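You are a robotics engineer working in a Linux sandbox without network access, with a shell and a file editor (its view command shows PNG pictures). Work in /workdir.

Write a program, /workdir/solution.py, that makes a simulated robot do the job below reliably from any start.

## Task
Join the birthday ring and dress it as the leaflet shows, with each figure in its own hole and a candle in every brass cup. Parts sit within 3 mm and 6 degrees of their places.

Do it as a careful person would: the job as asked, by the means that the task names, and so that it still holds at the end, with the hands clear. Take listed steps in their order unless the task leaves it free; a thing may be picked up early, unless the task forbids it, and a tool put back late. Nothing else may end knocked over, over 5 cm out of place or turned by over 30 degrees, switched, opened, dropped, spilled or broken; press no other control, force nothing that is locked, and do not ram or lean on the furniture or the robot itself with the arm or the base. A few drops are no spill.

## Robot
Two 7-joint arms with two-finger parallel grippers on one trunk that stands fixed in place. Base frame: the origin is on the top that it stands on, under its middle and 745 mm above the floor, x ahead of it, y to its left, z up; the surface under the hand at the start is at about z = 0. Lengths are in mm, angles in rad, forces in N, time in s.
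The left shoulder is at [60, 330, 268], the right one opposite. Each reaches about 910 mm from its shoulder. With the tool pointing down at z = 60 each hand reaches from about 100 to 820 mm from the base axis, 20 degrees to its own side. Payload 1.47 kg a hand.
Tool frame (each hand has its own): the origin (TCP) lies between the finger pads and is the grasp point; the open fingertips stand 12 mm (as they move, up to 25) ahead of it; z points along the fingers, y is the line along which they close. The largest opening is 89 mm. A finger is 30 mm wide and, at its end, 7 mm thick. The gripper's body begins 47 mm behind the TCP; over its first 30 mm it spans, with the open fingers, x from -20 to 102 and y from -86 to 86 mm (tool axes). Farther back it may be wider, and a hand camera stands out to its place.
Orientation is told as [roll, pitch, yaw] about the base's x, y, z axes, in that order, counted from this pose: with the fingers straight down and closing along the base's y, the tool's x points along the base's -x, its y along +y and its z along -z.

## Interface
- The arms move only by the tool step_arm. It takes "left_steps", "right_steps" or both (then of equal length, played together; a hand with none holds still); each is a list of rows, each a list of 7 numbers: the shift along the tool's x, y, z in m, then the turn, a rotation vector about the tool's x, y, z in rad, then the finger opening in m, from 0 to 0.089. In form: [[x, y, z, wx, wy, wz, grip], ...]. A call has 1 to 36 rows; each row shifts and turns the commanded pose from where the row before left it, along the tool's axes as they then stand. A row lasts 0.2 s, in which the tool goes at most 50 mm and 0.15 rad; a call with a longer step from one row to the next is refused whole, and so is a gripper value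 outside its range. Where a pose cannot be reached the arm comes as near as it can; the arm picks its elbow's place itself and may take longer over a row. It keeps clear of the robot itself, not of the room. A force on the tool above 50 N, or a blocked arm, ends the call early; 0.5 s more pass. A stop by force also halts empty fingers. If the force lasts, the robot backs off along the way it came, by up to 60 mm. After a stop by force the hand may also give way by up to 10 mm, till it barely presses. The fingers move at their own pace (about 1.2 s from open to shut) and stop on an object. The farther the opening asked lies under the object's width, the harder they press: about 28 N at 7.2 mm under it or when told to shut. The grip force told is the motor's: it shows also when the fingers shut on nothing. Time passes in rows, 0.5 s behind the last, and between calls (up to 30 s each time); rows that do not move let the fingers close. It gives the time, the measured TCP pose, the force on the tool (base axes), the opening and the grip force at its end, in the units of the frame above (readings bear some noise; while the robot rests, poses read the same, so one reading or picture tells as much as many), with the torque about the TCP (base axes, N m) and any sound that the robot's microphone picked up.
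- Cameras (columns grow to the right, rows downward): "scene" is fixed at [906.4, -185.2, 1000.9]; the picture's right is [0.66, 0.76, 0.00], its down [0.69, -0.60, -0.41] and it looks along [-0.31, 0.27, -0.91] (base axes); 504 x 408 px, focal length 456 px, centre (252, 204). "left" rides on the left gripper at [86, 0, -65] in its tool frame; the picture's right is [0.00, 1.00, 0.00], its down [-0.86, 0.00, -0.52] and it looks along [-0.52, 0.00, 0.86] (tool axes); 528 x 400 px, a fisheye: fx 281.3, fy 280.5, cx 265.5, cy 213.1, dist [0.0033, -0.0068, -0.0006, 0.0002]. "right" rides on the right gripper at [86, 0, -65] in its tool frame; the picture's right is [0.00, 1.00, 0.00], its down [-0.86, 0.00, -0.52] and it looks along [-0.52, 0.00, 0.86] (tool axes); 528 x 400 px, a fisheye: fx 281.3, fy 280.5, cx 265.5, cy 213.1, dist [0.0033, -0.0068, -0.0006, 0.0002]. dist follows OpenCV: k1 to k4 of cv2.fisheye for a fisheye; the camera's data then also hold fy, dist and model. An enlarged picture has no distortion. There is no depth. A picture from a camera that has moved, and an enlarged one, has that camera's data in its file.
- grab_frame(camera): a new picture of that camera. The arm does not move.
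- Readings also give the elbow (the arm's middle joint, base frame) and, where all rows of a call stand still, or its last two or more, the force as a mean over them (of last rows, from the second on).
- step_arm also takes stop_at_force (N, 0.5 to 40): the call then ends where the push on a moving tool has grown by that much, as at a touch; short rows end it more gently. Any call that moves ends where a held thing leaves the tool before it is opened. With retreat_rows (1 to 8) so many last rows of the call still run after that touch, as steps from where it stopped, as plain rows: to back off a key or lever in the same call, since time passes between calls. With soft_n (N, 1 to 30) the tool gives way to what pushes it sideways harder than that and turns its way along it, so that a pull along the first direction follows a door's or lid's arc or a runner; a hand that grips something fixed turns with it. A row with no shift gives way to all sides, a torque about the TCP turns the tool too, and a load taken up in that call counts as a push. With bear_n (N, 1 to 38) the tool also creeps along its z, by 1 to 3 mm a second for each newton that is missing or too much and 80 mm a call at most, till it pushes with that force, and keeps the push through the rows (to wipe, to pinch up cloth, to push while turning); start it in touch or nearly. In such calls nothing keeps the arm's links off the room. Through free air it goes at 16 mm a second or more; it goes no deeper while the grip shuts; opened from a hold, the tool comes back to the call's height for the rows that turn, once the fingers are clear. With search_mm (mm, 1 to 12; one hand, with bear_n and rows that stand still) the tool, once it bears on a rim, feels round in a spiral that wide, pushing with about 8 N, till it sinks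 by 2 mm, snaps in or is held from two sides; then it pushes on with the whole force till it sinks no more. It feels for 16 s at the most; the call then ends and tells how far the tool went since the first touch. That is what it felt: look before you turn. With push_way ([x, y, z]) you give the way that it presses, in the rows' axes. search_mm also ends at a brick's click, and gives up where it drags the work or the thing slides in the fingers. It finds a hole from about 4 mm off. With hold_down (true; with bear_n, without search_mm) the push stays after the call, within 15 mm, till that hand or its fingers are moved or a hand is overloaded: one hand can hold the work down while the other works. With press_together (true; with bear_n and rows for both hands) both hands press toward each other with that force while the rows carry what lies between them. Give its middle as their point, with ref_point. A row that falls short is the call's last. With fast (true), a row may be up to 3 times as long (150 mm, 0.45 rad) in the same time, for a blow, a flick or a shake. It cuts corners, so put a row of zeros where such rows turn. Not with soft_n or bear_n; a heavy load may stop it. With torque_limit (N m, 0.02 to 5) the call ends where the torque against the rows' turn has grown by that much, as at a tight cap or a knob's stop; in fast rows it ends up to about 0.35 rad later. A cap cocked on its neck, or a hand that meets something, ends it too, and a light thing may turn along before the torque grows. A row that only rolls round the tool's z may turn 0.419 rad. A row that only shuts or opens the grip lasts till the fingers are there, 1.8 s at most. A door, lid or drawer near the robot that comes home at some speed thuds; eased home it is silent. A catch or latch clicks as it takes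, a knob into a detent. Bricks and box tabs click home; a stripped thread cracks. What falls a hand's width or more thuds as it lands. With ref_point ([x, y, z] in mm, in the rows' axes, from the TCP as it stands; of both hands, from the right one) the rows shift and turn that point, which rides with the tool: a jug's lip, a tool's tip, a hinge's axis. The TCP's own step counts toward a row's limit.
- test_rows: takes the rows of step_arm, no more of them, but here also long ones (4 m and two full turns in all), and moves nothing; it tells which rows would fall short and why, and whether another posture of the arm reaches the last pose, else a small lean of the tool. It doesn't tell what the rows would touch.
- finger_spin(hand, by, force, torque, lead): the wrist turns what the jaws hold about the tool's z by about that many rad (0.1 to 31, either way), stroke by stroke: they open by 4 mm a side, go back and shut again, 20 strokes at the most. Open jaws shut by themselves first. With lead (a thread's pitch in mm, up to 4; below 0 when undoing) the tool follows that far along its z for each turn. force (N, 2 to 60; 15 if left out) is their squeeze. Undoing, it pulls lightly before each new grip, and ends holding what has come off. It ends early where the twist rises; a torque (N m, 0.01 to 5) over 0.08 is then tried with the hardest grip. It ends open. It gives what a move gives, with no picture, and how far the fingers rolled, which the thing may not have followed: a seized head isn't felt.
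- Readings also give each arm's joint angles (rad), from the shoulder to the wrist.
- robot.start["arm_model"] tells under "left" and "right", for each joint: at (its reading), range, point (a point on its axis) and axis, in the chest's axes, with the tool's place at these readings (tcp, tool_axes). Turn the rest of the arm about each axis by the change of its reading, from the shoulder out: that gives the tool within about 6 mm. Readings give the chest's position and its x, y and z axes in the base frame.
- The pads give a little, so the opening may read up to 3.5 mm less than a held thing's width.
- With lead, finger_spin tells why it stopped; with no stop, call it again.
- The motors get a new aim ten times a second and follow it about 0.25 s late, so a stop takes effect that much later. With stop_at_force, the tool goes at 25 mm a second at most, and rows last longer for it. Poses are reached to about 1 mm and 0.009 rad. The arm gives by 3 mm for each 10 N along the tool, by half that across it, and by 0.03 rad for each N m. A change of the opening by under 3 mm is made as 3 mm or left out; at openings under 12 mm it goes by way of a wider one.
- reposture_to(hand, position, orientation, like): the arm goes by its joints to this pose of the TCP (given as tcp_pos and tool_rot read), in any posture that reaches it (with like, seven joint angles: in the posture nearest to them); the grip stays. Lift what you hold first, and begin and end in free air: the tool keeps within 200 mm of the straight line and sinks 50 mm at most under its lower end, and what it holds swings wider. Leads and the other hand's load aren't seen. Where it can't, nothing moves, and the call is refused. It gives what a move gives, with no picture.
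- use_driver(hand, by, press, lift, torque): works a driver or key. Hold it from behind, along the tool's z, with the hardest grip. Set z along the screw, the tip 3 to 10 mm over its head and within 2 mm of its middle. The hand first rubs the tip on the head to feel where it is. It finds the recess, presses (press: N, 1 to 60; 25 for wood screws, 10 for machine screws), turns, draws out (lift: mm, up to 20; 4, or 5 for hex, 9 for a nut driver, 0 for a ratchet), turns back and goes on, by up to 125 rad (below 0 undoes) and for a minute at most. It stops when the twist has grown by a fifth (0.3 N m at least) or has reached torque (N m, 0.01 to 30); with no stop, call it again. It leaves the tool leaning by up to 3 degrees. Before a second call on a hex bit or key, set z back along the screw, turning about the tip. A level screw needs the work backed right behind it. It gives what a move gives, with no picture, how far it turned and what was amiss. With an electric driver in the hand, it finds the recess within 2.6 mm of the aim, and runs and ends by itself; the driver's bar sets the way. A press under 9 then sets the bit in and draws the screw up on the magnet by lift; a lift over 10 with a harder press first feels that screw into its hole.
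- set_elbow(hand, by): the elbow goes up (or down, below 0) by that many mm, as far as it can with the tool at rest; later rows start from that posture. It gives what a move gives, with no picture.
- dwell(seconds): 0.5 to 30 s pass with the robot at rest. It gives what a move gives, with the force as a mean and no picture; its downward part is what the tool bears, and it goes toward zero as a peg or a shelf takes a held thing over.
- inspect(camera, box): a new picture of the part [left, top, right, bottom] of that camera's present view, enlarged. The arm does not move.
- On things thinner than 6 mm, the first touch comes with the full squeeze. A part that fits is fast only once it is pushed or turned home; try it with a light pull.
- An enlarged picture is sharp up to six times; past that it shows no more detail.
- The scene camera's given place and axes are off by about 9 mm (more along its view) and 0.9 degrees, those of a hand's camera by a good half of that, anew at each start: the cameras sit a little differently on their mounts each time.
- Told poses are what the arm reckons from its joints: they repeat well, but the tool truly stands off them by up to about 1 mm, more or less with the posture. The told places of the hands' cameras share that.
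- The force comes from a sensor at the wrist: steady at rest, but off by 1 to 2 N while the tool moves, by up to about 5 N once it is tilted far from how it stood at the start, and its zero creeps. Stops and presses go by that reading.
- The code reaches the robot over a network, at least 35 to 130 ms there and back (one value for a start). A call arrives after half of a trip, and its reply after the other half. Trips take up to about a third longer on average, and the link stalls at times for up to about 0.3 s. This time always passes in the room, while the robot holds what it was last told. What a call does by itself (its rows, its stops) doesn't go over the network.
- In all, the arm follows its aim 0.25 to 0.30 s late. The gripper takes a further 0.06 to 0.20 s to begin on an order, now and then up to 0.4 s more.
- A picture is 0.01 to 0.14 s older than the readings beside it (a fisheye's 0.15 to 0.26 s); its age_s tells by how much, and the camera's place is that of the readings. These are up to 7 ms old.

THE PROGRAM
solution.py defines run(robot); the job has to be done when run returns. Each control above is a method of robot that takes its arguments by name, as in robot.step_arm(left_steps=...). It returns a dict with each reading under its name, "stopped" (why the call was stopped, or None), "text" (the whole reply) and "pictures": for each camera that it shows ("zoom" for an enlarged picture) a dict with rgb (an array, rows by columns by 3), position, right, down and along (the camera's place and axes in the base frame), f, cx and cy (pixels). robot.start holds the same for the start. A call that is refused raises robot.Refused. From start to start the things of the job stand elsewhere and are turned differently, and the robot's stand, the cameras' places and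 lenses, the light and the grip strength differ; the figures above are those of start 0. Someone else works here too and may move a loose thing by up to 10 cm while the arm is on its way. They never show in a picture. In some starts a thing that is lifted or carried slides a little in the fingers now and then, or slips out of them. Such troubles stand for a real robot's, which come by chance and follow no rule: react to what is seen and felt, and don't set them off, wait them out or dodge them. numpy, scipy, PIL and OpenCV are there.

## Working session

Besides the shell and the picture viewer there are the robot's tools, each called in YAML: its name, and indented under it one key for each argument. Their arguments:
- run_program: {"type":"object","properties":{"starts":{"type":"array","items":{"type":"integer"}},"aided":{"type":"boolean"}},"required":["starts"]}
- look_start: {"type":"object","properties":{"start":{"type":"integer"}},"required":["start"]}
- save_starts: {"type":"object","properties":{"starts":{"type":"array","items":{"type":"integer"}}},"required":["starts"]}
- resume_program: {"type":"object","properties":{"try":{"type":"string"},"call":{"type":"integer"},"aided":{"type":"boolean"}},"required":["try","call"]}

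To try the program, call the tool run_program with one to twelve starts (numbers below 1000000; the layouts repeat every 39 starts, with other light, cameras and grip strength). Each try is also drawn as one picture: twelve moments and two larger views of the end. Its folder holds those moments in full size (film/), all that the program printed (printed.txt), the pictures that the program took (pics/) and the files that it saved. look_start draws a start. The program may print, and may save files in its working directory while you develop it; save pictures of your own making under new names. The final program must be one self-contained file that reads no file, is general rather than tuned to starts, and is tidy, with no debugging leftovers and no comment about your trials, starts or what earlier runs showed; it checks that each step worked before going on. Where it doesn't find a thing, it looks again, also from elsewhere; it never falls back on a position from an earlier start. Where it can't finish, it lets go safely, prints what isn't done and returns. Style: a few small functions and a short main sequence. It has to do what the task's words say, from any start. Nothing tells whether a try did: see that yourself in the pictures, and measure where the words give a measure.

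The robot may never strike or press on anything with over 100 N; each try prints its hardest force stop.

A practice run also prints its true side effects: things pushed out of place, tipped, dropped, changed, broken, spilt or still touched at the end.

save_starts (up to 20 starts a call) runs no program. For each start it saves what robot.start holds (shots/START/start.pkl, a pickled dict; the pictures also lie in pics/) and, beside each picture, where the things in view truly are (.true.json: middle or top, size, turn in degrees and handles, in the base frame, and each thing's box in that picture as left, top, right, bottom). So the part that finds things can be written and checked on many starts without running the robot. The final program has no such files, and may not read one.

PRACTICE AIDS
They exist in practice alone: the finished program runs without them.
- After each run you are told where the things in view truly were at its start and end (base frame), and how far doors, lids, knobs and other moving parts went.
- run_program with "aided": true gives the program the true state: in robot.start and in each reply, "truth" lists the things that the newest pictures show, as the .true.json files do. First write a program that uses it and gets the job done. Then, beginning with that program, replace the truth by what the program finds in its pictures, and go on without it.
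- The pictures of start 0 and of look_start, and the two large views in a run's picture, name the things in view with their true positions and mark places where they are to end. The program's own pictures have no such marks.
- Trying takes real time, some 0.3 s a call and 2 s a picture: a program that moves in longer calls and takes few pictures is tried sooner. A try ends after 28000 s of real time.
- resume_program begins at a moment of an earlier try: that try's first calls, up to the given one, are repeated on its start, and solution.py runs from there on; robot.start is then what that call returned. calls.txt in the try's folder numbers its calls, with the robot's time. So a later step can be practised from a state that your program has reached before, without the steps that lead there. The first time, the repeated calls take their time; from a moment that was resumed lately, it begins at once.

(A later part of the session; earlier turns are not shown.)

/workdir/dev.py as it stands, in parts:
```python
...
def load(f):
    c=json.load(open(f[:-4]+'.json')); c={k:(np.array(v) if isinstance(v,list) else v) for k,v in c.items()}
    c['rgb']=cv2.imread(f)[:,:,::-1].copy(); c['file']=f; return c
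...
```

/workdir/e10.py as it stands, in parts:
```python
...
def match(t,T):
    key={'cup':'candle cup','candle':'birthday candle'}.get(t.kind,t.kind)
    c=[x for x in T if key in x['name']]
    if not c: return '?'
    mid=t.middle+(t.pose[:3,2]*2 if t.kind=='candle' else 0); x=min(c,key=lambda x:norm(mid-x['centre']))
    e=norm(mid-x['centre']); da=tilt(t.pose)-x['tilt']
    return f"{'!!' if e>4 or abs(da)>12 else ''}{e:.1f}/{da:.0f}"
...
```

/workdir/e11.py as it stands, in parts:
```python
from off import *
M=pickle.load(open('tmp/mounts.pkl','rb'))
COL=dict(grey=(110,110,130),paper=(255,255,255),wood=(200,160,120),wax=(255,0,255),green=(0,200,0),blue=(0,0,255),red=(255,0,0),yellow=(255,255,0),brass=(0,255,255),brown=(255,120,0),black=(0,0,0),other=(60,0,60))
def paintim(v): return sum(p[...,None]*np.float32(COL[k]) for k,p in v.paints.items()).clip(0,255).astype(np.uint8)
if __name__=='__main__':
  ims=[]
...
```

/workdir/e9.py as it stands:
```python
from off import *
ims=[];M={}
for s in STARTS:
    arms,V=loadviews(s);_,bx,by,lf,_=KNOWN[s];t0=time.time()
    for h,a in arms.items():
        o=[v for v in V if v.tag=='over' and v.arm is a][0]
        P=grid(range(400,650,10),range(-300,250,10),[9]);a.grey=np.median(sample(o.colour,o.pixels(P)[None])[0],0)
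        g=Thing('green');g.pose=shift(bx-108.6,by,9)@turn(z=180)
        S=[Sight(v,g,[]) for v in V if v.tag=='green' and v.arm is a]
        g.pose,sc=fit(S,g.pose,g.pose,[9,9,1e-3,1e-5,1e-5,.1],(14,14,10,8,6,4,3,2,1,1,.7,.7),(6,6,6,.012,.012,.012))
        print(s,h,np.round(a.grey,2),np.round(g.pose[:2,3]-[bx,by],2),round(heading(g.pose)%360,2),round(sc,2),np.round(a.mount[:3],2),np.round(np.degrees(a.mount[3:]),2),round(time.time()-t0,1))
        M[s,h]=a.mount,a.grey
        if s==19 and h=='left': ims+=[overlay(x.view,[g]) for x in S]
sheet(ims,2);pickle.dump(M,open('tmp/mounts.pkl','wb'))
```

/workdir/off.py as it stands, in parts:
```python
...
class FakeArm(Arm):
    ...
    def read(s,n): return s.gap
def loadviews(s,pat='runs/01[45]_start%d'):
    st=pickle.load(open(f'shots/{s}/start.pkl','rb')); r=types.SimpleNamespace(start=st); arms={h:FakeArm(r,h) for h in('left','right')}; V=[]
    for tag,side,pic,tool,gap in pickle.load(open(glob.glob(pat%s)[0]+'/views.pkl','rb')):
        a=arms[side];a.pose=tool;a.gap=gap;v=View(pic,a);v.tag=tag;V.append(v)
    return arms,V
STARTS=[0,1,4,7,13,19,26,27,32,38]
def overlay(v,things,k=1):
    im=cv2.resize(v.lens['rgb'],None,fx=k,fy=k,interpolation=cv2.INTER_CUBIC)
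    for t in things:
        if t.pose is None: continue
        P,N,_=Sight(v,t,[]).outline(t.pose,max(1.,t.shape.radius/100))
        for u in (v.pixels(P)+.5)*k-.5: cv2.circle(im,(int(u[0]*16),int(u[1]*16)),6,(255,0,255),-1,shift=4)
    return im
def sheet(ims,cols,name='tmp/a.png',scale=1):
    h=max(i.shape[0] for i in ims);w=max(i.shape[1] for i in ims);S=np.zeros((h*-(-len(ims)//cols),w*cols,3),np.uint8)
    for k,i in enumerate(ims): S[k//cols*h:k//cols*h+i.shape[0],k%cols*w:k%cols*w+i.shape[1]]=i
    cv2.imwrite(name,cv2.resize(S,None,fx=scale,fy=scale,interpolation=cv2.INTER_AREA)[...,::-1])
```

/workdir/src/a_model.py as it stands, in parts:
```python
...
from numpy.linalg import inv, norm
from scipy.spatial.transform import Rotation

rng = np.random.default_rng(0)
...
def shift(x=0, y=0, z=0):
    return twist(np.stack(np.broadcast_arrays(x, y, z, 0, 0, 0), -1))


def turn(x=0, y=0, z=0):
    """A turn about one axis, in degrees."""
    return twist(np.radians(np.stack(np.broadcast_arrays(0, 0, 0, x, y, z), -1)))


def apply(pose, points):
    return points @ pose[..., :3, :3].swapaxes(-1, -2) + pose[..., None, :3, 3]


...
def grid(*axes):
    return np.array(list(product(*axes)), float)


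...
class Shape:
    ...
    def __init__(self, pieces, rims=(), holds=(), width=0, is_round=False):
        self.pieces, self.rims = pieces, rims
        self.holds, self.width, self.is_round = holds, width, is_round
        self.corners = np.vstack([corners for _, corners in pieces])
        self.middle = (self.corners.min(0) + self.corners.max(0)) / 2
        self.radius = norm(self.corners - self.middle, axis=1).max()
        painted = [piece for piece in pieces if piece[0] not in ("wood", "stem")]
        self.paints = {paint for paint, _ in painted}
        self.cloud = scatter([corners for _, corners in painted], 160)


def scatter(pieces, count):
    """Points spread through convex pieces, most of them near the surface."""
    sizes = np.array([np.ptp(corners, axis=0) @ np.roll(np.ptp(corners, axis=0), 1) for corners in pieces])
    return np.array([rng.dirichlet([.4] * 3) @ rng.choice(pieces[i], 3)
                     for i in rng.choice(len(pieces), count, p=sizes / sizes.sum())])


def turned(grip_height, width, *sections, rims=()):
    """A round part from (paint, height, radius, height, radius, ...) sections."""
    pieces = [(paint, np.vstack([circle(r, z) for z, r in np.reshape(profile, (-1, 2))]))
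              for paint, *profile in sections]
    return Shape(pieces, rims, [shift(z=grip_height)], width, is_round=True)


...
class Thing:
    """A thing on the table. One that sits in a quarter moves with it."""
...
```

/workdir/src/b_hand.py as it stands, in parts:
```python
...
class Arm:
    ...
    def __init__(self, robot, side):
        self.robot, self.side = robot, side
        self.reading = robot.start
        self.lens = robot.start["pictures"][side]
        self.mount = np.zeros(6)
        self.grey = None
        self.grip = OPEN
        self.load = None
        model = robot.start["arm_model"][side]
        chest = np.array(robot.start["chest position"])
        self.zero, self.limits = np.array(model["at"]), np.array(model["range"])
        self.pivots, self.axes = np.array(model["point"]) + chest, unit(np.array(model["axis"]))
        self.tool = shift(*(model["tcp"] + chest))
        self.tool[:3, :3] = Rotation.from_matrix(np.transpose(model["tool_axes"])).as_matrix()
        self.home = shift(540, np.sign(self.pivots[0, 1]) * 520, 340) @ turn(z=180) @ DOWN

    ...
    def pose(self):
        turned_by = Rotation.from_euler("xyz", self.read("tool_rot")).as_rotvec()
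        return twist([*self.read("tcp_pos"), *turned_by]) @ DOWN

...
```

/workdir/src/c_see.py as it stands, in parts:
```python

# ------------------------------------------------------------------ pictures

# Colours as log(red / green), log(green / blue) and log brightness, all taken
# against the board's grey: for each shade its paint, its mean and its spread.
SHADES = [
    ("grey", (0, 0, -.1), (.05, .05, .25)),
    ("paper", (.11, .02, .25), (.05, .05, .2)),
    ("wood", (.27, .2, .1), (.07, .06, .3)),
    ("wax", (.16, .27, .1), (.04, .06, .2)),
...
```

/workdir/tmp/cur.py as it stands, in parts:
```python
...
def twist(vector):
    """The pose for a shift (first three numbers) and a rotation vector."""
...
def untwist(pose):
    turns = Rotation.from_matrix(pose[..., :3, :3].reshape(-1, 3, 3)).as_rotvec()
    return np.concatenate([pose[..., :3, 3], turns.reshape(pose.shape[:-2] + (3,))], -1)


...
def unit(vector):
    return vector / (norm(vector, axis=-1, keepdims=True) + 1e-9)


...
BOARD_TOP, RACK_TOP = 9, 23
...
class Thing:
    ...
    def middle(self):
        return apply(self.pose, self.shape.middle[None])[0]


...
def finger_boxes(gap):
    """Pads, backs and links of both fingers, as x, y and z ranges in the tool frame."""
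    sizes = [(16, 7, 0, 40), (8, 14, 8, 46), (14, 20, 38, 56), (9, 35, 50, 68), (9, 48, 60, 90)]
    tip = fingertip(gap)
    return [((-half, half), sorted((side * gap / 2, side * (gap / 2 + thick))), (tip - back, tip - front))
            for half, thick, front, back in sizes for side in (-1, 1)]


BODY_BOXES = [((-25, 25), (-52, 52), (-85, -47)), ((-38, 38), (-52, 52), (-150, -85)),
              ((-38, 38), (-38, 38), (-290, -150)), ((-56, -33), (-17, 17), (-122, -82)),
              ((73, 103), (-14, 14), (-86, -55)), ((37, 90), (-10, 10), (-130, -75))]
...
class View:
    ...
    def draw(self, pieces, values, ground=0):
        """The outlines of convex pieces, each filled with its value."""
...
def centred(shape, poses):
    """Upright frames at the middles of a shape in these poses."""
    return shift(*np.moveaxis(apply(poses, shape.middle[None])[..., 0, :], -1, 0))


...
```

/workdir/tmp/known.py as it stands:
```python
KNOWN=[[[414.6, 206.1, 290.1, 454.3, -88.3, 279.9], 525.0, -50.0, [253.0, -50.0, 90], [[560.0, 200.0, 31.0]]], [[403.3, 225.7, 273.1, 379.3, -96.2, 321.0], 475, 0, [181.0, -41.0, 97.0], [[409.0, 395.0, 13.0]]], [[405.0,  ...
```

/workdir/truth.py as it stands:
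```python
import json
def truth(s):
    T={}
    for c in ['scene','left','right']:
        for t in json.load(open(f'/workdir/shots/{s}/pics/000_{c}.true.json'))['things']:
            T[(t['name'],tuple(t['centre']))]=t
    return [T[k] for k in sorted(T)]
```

View /workdir/tmp/a.png

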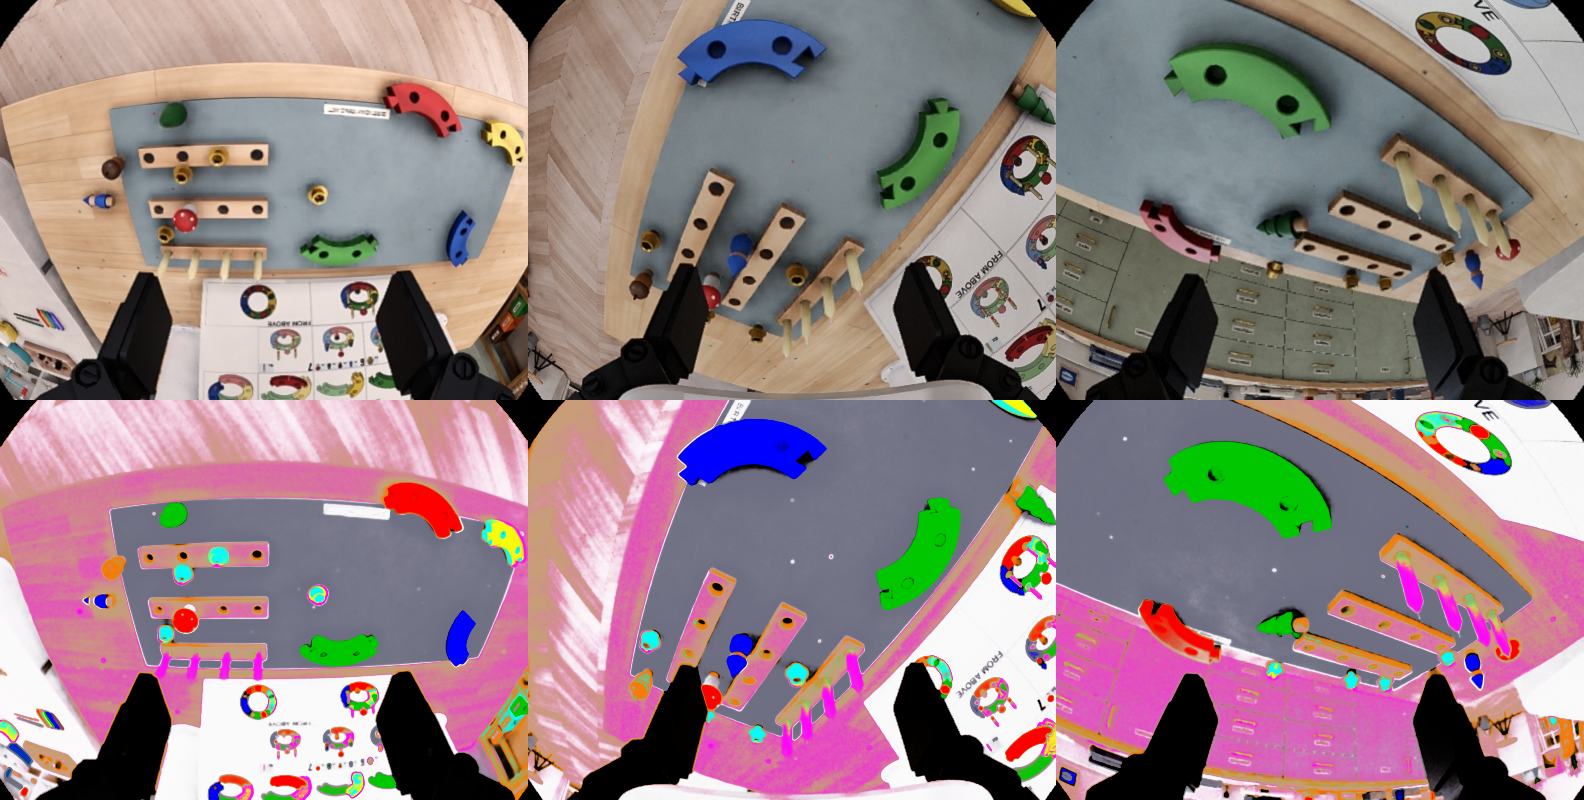

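```bash
cd /workdir && python3 - <<'EOF'
s=open('src/a_model.py').read()
a=s.index("def scatter("); b=s.index("def turned(")
s=s[:a]+'''def scatter(pieces, count):
    """Points spread evenly over convex pieces, just under their surface."""
    hulls = [ConvexHull(corners) for corners in pieces]
    faces = np.vstack([hull.points[hull.simplices] - .7 * hull.equations[:, None, :3] for hull in hulls])
    areas = norm(np.cross(faces[:, 1] - faces[:, 0], faces[:, 2] - faces[:, 0]), axis=1)
    chosen = np.searchsorted(areas.cumsum(), (np.arange(count) + .5) * areas.sum() / count)
    return np.einsum("nk,nkd->nd", rng.dirichlet([1] * 3, count), faces[chosen])


'''+s[b:]
s=s.replace("from scipy.spatial.transform","from scipy.spatial import ConvexHull\nfrom scipy.spatial.transform")
s=s.replace("        self.middle = (self","        self.breaks = np.cumsum([len(corners) for _, corners in pieces])[:-1]\n        self.middle = (self")
open('src/a_model.py','w').write(s)
EOF
cat > e12.py <<'EOF'
from off import *
M=pickle.load(open('tmp/mounts.pkl','rb'))
def truthworld(s):
    _,bx,by,lf,_=KNOWN[s]; out=[]
    b=Thing('board');b.pose=shift(bx,by);g=Thing('green');g.pose=shift(bx-108.6,by,9)@turn(z=180);out=[b,g];b.ok=g.ok=True
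    for x in truth(s):
        n=x['name']
        if 'green' in n: continue
        k='leaflet' if 'leaflet' in n else 'cup' if 'cup' in n else 'candle' if 'candle' in n else n.split()[0] if 'quarter' in n else n.split()[1]
        t=Thing(k);t.ok=x['tilt']<1;t.tilt=x['tilt'];t.centre=x['centre']
        if k=='leaflet': t.pose=shift(*x['centre'][:2])@turn(z=x['yaw']-90)@shift(96)
        elif 'quarter' in n: t.pose=shift(*x['centre'][:2],x['centre'][2]-10)@turn(z=x['yaw']+90)@shift(8.6)
        else: t.pose=shift(*x['centre'][:2],x['foot_top_z'][0]) if t.ok else shift(*x['centre'])@shift(*-t.shape.middle)
        out.append(t)
    return out
if __name__=='__main__':
  D={}
  for s in STARTS:
    arms,V=loadviews(s);W=truthworld(s)
    for h,a in arms.items(): a.mount,a.grey=M[s,h]
    b=W[0].pose
    for v in V:
        if v.tag=='over': continue
        P=[apply(b,grid((-150,175),(-560,560),(0,)))];lab=['table'];top=[0]
        for t in W:
            if not t.ok: P.append(t.middle+grid(*[(-t.shape.radius,t.shape.radius)]*2,(-20,20)));lab.append('bad');top.append(500);continue
            for p,c in t.shape.pieces: c=apply(t.pose,c);P.append(c);lab.append(p+':'+t.kind);top.append(c[:,2].max())
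        for bx in finger_boxes(v.gap): P.append(apply(v.tool,grid(*bx)));lab.append('black:hand');top.append(600)
        P.append(apply(v.tool,grid(*BODY_BOXES[0])));lab.append('bad');top.append(700)
        names=sorted(set(lab));im=np.full(v.size,-1,np.float32)
        for i in np.argsort(top,kind='stable'):
            c=P[i]
            if lab[i] in('table','grey:board'):
                lo,hi=c.min(0),c.max(0);L=[grid((x,x+(hi[0]-lo[0])/8),(y,y+(hi[1]-lo[1])/16),(hi[2],)) for x in np.linspace(lo[0],hi[0],9)[:-1] for y in np.linspace(lo[1],hi[1],17)[:-1]]
            else: L=[c]
            m=v.draw(L,[1]*len(L))>0; im[m]=names.index(lab[i])
        k=5 if v.tag=='survey' else 11
        ok=(cv2.dilate(im,np.ones((k,k)))==cv2.erode(im,np.ones((k,k))))&(v.lens['rgb'].max(2)>4)
        col=cv2.GaussianBlur(v.colour,(0,0),.6)-v.arm.grey
        for i,n in enumerate(names):
            c=col[ok&(im==i)]
            if len(c): D.setdefault(n,[]).append(c[rng.choice(len(c),min(len(c),300),replace=False)])
  D={k:np.vstack(v) for k,v in D.items()};pickle.dump(D,open('tmp/colours.pkl','wb'))
  for k,v in D.items(): print(k,len(v),np.round(np.percentile(v,[5,50,95],axis=0).T,2).tolist())
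EOF
python3 e12.py; python3 -c "import sklearn" 
```

```text
green:green 54618 [[-0.77, -0.45, -0.3], [0.47, 0.66, 1.0], [-2.12, -0.37, -0.07]]
grey:board 72600 [[-0.03, -0.0, 0.02], [-0.02, -0.0, 0.01], [-0.41, -0.02, 0.2]]
wood:board 49853 [[0.2, 0.27, 0.44], [0.15, 0.23, 0.4], [-1.37, 0.07, 0.39]]
black:hand 57019 [[0.03, 0.15, 0.32], [-0.04, 0.08, 0.24], [-2.39, -1.78, 0.14]]
green:fir 19483 [[-0.78, -0.62, -0.41], [0.43, 0.65, 0.77], [-1.95, -1.42, -0.9]]
blue:blue 36044 [[-0.67, -0.37, -0.05], [-0.96, -0.61, -0.24], [-2.16, -0.51, 0.09]]
yellow:yellow 32724 [[0.14, 0.2, 0.37], [0.43, 0.79, 1.44], [-1.52, 0.08, 0.38]]
bad 55730 [[-0.08, 0.16, 0.58], [-0.04, 0.1, 0.64], [-2.1, -0.14, 0.35]]
brass:cup 30605 [[0.22, 0.46, 0.78], [0.41, 0.94, 1.37], [-2.0, -0.97, 0.06]]
wax:candle 38277 [[0.14, 0.19, 0.37], [0.22, 0.33, 0.49], [-0.71, 0.05, 0.36]]
blue:gnome 12584 [[-0.66, -0.52, -0.31], [-0.79, -0.72, -0.61], [-1.53, -1.04, -0.59]]
table 44400 [[0.18, 0.23, 0.29], [0.15, 0.22, 0.27], [-0.03, 0.23, 0.46]]
red:red 19419 [[0.78, 1.13, 1.75], [-0.04, 0.02, 0.11], [-2.22, -0.51, -0.1]]
brown:acorn 14992 [[0.32, 0.49, 0.7], [0.12, 0.33, 0.68], [-1.81, -1.15, -0.55]]
wood:acorn 345 [[0.35, 0.42, 0.59], [0.28, 0.36, 0.52], [-1.73, -1.17, -0.66]]
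wood:gnome 438 [[0.37, 0.48, 0.64], [0.32, 0.42, 0.5], [-1.37, -1.03, -0.44]]
paper:leaflet 46674 [[0.08, 0.11, 0.36], [0.01, 0.04, 0.3], [-1.0, 0.31, 0.52]]
stem:toadstool 5288 [[0.09, 0.15, 0.25], [0.01, 0.09, 0.16], [-0.62, -0.05, 0.21]]
wood:toadstool 304 [[0.07, 0.3, 0.5], [0.02, 0.24, 0.42], [-1.64, -0.2, 0.23]]
red:toadstool 16894 [[0.5, 1.19, 1.56], [-0.03, 0.04, 0.15], [-1.36, -0.6, 0.01]]Traceback (most recent call last):
  File "<string>", line 1, in <module>
    import sklearn
ModuleNotFoundError: No module named 'sklearn'
```

```bash
cd /workdir && cat > e13.py <<'EOF'
import pickle,numpy as np
rng=np.random.default_rng(0)
D=pickle.load(open('tmp/colours.pkl','rb'))
D={k:v@np.array([[1,-1,0],[0,1,0],[0,0,1.]]) for k,v in D.items()}
G={'grey':(['grey:board'],1),'paper':(['paper:leaflet'],1),'wood':(['wood:board','table'],3),'wax':(['wax:candle'],2),'green':(['green:green','green:fir'],2),'blue':(['blue:blue','blue:gnome'],2),'red':(['red:red','red:toadstool'],2),'yellow':(['yellow:yellow'],2),'brass':(['brass:cup'],2),'brown':(['brown:acorn'],2),'black':(['black:hand'],1)}
X={k:np.vstack([D[n][rng.choice(len(D[n]),6000)] for n in ns]) for k,(ns,_) in G.items()}
X['black']=X['black'][X['black'][:,2]<-1]
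def dens(x,m,s): return (1+(((x[:,None]-m)/s)**2).sum(2)/8)**-5.5/s.prod(1)
T=[]
for k,(ns,n) in G.items():
    x=X[k];o=np.argsort(x[:,2]);m=np.array([np.median(x[p],0) for p in np.array_split(o,n)]);s=np.tile(x.std(0)*.7,(n,1))
    for it in range(60):
        d=dens(x,m,s);r=d/(d.sum(1,keepdims=True)+.05);u=r*11/(8+(((x[:,None]-m)/s)**2).sum(2))
        m=(u.T@x)/u.sum(0)[:,None];s=np.sqrt(np.einsum('nk,nkd->kd',u,(x[:,None]-m)**2)/r.sum(0)[:,None])
    s=np.hypot(s*1.1,[.025,.025,.12])
    for a,b in zip(m,s): T.append((k,np.round(a,2),np.round(b,2)))
f=lambda v:'('+', '.join(('%g'%x).replace('0.','.',1) if abs(x)<1 and x!=0 else '%g'%(x+0) for x in v)+')'
print('\n'.join(f'    ("{k}", {f(a)}, {f(b)}),' for k,a,b in T))
m=np.array([t[1] for t in T]);s=np.array([t[2] for t in T]);lab=np.array([t[0] for t in T])
for n,x in D.items():
    d=dens(x[::5],m,s);d/=d.sum(1,keepdims=True)+1e-3;p={k:d[:,lab==k].sum(1).mean() for k in G}
    print(n,{k:round(float(v),2) for k,v in p.items() if v>.03})
EOF
python3 e13.py
```

```text
    ("grey", (0, 0, -.02), (.03, .03, .2)),
    ("paper", (.11, -.06, .36), (.03, .03, .16)),
    ("wood", (.33, -.04, -.4), (.07, .04, .46)),
    ("wood", (.25, -.02, .15), (.03, .03, .15)),
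    ("wood", (.21, -.03, .32), (.03, .03, .15)),
    ("wax", (.26, .13, -.22), (.07, .09, .3)),
    ("wax", (.16, .13, .2), (.03, .04, .17)),
    ("green", (-.63, 1.3, -1.44), (.1, .17, .37)),
    ("green", (-.41, 1.03, -.31), (.07, .16, .24)),
    ("blue", (-.54, -.2, -1.14), (.1, .07, .34)),
    ("blue", (-.34, -.21, -.4), (.14, .05, .31)),
    ("red", (1.42, -1.36, -1.19), (.15, .15, .53)),
    ("red", (1.05, -1.03, -.4), (.12, .12, .22)),
    ("yellow", (.29, .89, -.95), (.05, .21, .41)),
    ("yellow", (.18, .51, .19), (.04, .14, .19)),
    ("brass", (.52, .58, -1.15), (.1, .15, .34)),
    ("brass", (.33, .36, -.37), (.09, .12, .39)),
    ("brown", (.59, -.11, -1.44), (.08, .09, .28)),
    ("brown", (.38, -.18, -.82), (.06, .04, .25)),
    ("black", (.16, -.08, -1.85), (.08, .07, .33)),
green:green {'green': 0.99}
grey:board {'grey': 0.99}
wood:board {'wood': 0.88, 'brown': 0.06}
black:hand {'paper': 0.05, 'wood': 0.06, 'black': 0.8}
green:fir {'green': 1.0}
blue:blue {'blue': 0.93}
yellow:yellow {'wax': 0.04, 'yellow': 0.88, 'brass': 0.08}
bad {'grey': 0.18, 'paper': 0.14, 'wood': 0.31, 'wax': 0.06, 'green': 0.03, 'red': 0.04, 'brass': 0.05, 'brown': 0.04, 'black': 0.13}
brass:cup {'wax': 0.06, 'yellow': 0.08, 'brass': 0.79, 'brown': 0.05}
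wax:candle {'wood': 0.12, 'wax': 0.81, 'brass': 0.05}
blue:gnome {'blue': 0.99}
table {'wood': 0.96}
red:red {'red': 0.98}
brown:acorn {'brown': 0.98}
wood:acorn {'wood': 0.46, 'brown': 0.5}
wood:gnome {'wood': 0.4, 'brown': 0.57}
paper:leaflet {'paper': 0.72, 'wood': 0.14}
stem:toadstool {'paper': 0.46, 'wood': 0.41, 'wax': 0.08}
wood:toadstool {'grey': 0.07, 'wood': 0.64, 'brown': 0.24}
red:toadstool {'red': 0.94, 'brown': 0.03}
```

```bash
cd /workdir && python3 e13.py | grep '^    (' > tmp/shades.txt && python3 - <<'EOF'
sh=open('tmp/shades.txt').read()
open('src/c_see.py','w').write('''

# ------------------------------------------------------------------ pictures

# A colour is log(R / G), log(G * G / (R * B)) and log brightness, less the board's grey.
# Each paint has one or more shades, each with its mean and its spread.
SHADES = [
'''+sh+''']
PALETTE_LOW, PALETTE_STEP, PALETTE_SIZE = np.float32([-1.1, -2, -2.7]), np.float32([.02, .02, .12]), (160, 200, 30)


@lru_cache(None)
def palette():
    """For each paint, a table of how likely each colour is to be that paint."""
    colours, odds = PALETTE_LOW + PALETTE_STEP * np.indices(PALETTE_SIZE, np.float32).reshape(3, -1).T, {}
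    for paint, mean, spread in SHADES:
        distance = (((colours - np.float32(mean)) / np.float32(spread)) ** 2).sum(1)
        odds[paint] = odds.get(paint, 0) + (1 + distance / 8) ** -5.5 / np.float32(np.prod(spread))
    total = sum(odds.values()) + np.float32(1e-3)
    return {paint: share / total for paint, share in odds.items()}


def project(lens, camera, points):
    """Pixels of points, for a pinhole or a fisheye camera."""
    local = (points - camera[:3, 3]) @ camera[:3, :3]
    if "dist" in lens:
        off_axis = np.hypot(local[..., 0], local[..., 1]) + 1e-9
        angle = np.arctan2(off_axis, local[..., 2])
        scale = angle * (1 + angle ** 2 * np.polyval(lens["dist"][::-1], angle ** 2)) / off_axis
    else:
        scale = 1 / np.maximum(local[..., 2], 10)
    return local[..., :2] * scale[..., None] * [lens["f"], lens.get("fy", lens["f"])] + [lens["cx"] - .5, lens["cy"] - .5]


def sample(image, pixels, outside=0.):
    """The image at rows and columns of pixel places."""
    return cv2.remap(image, pixels.astype(np.float32), None, cv2.INTER_LINEAR, borderValue=[outside] * 3)


def fill(size, outlines, values, ground=0):
    """An image of the convex hulls of pixel sets, each filled with its value, the highest on top."""
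    image = np.full(size, ground, np.float32)
    for i in np.argsort(values):
        cv2.fillConvexPoly(image, cv2.convexHull(np.int32(16 * outlines[i] + .5)), float(values[i]), shift=4)
    return image


class View:
    """A picture from a hand camera."""

    def __init__(self, picture, arm):
        self.lens, self.arm = picture, arm
        self.told = shift(*picture["position"])
        self.told[:3, :3] = Rotation.from_matrix(np.c_[picture["right"], picture["down"], picture["along"]]).as_matrix()
        self.tool, self.gap, self.load = arm.pose, arm.read("finger_gap"), arm.load
        red, green, blue = np.log(picture["rgb"].astype(np.float32) + 8).transpose(2, 0, 1)
        self.colour = np.dstack([red - green, 2 * green - red - blue, (red + green + blue) / 3])
        self.size = red.shape

    @property
    def camera(self):
        return self.told @ self.arm.mount

    @cached_property
    def shades(self):
        """Each pixel's place in the palette."""
        cells = (cv2.GaussianBlur(self.colour, (0, 0), .6) - self.arm.grey - PALETTE_LOW) / PALETTE_STEP
        return np.ravel_multi_index(np.int32(cells + .5).transpose(2, 0, 1), PALETTE_SIZE, mode="clip")

    def pixels(self, points):
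        return project(self.lens, self.camera, points)

    def shows(self, point):
        pixel = self.pixels(point)
        return (pixel > 5).all() and (pixel < np.array(self.size[::-1]) - 5).all()

    def scale(self, point):
        """Pixels to the mm at this point."""
        return self.lens["f"] / norm(self.camera[:3, 3] - point)

    def pieces(self, shape, pose):
        return np.split(self.pixels(apply(pose, shape.corners)), shape.breaks)


class Sight:
    """What one view shows of a thing, with the fingers and the other things allowed for."""
    UNSEEN = .4

    def __init__(self, view, thing, others):
        self.view, self.shape = view, thing.shape
        outlines, tops = [], []
        for other in others:
            for (paint, corners), outline in zip(other.shape.pieces, view.pieces(other.shape, other.pose)):
                outlines.append(outline)
                tops.append(999 if paint in self.shape.paints else (corners @ other.pose[2, :3]).max() + other.pose[2, 3])
        if thing is not view.load:
            outlines += [view.pixels(apply(view.tool, grid(*box))) for box in finger_boxes(view.gap) + BODY_BOXES[:1]]
        self.cover = fill(view.size, outlines, tops + [999] * (len(outlines) - len(tops)), ground=-99)
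        self.paint = sum(palette()[paint][view.shades] for paint in self.shape.paints)
        hidden = np.float32(self.UNSEEN) * (self.cover > RACK_TOP + 1)
        self.evidence = np.where(self.cover > 900, hidden, np.maximum(self.paint, hidden))

    def backing(self, poses):
        """For each pose, how much of the thing would lie on its own paint."""
        return sample(self.evidence, self.view.pixels(apply(poses, self.shape.cloud)), self.UNSEEN).mean(1)

    def outline(self, pose, spacing):
        """Points on the thing's visible edges, the way outward there, and which lie on a hole's rim."""
        shape, view = self.shape, self.view
        pieces = view.pieces(shape, pose)
        loops = [corners[cv2.convexHull(np.float32(pixels), returnPoints=False)[:, 0]]
                 for (_, corners), pixels in zip(shape.pieces, pieces)]
        first_rim = sum(map(len, loops))
        if unit((view.camera - pose)[:3, 3]) @ pose[:3, 2] > .4:
            loops += [rim[::-1] for rim in shape.rims]
        starts = apply(pose, np.vstack(loops))
        ends = apply(pose, np.vstack([np.r_[loop[1:], loop[:1]] for loop in loops]))
        lengths = norm(ends - starts, axis=1) + 1e-9
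        marks = np.arange(0, lengths.sum() - 1e-6, spacing)
        edge = np.searchsorted(lengths.cumsum(), marks)
        points = ends[edge] + (starts - ends)[edge] * ((lengths.cumsum()[edge] - marks) / lengths[edge])[:, None]
        outward = unit(view.pixels(ends) - view.pixels(starts))[edge] @ [[0, -1], [1, 0]]
        beside = view.pixels(points) + np.array([-2, 2.2])[:, None, None] * outward
        inside = sample(fill(view.size, pieces, [1] * len(pieces)), beside)[1] > .5
        keep = (sample(self.cover, beside, 999).max(0) < points[:, 2] + 1.5) & ((edge >= first_rim) | ~inside)
        return points[keep], outward[keep], edge[keep] >= first_rim

    def edges(self, pose, reach):
        """Match the outline to edges within `reach` mm: points, normals, pixels found and their weights."""
        scale = self.view.scale(apply(pose, self.shape.middle[None]))
        points, outward, on_rim = self.outline(pose, max(self.shape.radius / 40, 1.5 / scale))
        if len(points) < 8:
            return None
        pixels, reach = self.view.pixels(points), max(reach * scale, 1.5)
        offsets = np.arange(-np.ceil(reach) - 1.5, np.ceil(reach) + 1.6, .5)
        lines = pixels[:, None] + offsets[:, None] * outward[:, None]
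        colour, paint = sample(self.view.colour, lines), sample(self.paint, lines - outward[:, None])
        strength = norm((colour[:, 4:] - colour[:, :-4]) * [1, .7, .35], axis=2) * (.25 + .75 * paint[:, :-4])
        brightness = np.exp(colour[on_rim, :, 2] - self.view.arm.grey[2])
        strength[on_rim] = np.maximum(brightness[:, 4:] - brightness[:, :-4], 0)
        offsets, rows = offsets[2:-2], np.arange(len(points))
        best = (strength * np.exp(-.5 * (offsets / reach) ** 2)).argmax(1).clip(1, len(offsets) - 2)
        before, peak, after = strength[rows, best - 1], strength[rows, best], strength[rows, best + 1]
        found = offsets[best] + (.25 * (before - after) / np.minimum(before - 2 * peak + after, -1e-6)).clip(-.5, .5)
        return points, outward / scale, pixels + found[:, None] * outward, (peak / .12).clip(0, 1) ** 2


def fit(sights, pose, frame, leeway, reaches=(4, 3, 2, 1.3, .8), mount_leeway=()):
    """Move the pose till its outlines lie on the edges in the pictures; gives it and how well they do.

    leeway is how freely it may shift and turn in `frame`. With mount_leeway the
    camera's seat on its hand is fitted, too.
    """
    arm, leeway = sights[0].view.arm, np.r_[leeway, mount_leeway]
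    mount, change, fitted, support = arm.mount, np.zeros(len(leeway)), pose, 0

    def misses(change, matches):
        moved = frame @ twist(change[:6]) @ inv(frame) @ pose @ inv(fitted)
        if mount_leeway:
            arm.mount = mount @ twist(change[6:])
        return np.concatenate([((view.pixels(apply(moved, points)) - found) * normals).sum(1)
                               for view, (points, normals, found, _) in matches])

    for reach in reaches:
        matches = [(sight.view, match) for sight in sights if (match := sight.edges(fitted, reach))]
        if not matches:
            return pose, 0
        weights, miss = np.concatenate([match[3] for _, match in matches]), misses(change, matches)
        slope = np.array([(misses(change + nudge, matches) - miss) * 1e4 for nudge in np.eye(len(change)) * 1e-4])
        step = np.zeros(len(change))
        for _ in range(3):
            weighted = slope * weights / (1 + ((miss + step @ slope) * 3 / reach) ** 2)
            step = -np.linalg.solve(weighted @ slope.T + np.diag(leeway ** -2.), weighted @ miss + change / leeway ** 2)
        change = change + step
        blur = np.concatenate([np.hypot(.35, .6 * norm(match[1], axis=1)) for _, match in matches])
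        support = np.mean(weights * np.exp(-.5 * (misses(change, matches) / blur) ** 2))
        fitted = frame @ twist(change[:6]) @ inv(frame) @ pose
    return fitted, support


def climb(sights, poses, leeway):
    """Jog the most promising poses till their paint is best backed; the best come first."""
    def backing(poses):
        return sum(sight.backing(poses) for sight in sights)

    poses = poses[np.argsort(-backing(poses))[:20]]
    for size in np.geomspace(1, .15, 12):
        frames = centred(sights[0].shape, poses)
        jogs = twist(rng.normal(size=(8, len(poses), 6)) * leeway * size)
        tries = np.r_[poses[None], frames @ jogs @ inv(frames) @ poses]
        scores = backing(tries.reshape(-1, 4, 4)).reshape(9, -1)
        poses = tries[scores.argmax(0), np.arange(len(poses))]
    return poses[np.argsort(-scores.max(0))]
''')
s=open('src/b_hand.py').read().replace("self.mount = np.zeros(6)","self.mount = np.eye(4)");open('src/b_hand.py','w').write(s)
s=open('e9.py').read().replace("np.round(a.mount[:3],2),np.round(np.degrees(a.mount[3:]),2)","np.round(untwist(a.mount)*[1,1,1,57,57,57],1)").replace("(6,6,6,.012","(6,6,10,.012");open('e9.py','w').write(s)
EOF
export OMP_NUM_THREADS=1; python3 e9.py | head -4
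cat > e14.py <<'EOF'
from off import *
from e12 import truthworld,M
ims=[]
for s,ii in ((19,(0,15)),(4,(0,5)),(38,(0,5))):
    arms,V=loadviews(s);W=truthworld(s)
    for h,a in arms.items(): a.mount,a.grey=M[s,h]
    for i in ii: ims.append(overlay(V[i],[t for t in W if t.kind in('board','leaflet')]))
sheet(ims,3)
EOF
python3 e14.py
```

```text
0 left [-0.11  0.04  5.  ] [-109.04    0.82] 180.13 0.9 [-7.  -2.9  4.3  0.5  0.1 -0.2] 0.8
0 right [-0.08  0.06  5.01] [-108.81   -0.58] 180.48 0.88 [-2.6  1.7  3.6 -0.1 -0.1 -0.3] 1.1
1 left [-0.1   0.04  4.97] [-110.31    1.31] 180.26 0.85 [ 0.8  3.  -8.2  0.1 -0.1  0.1] 0.4
1 right [-0.07  0.05  4.96] [-108.74    0.16] 180.3 0.87 [ 1.3  2.2  5.9 -0.3  0.5 -0.2] 0.7
```

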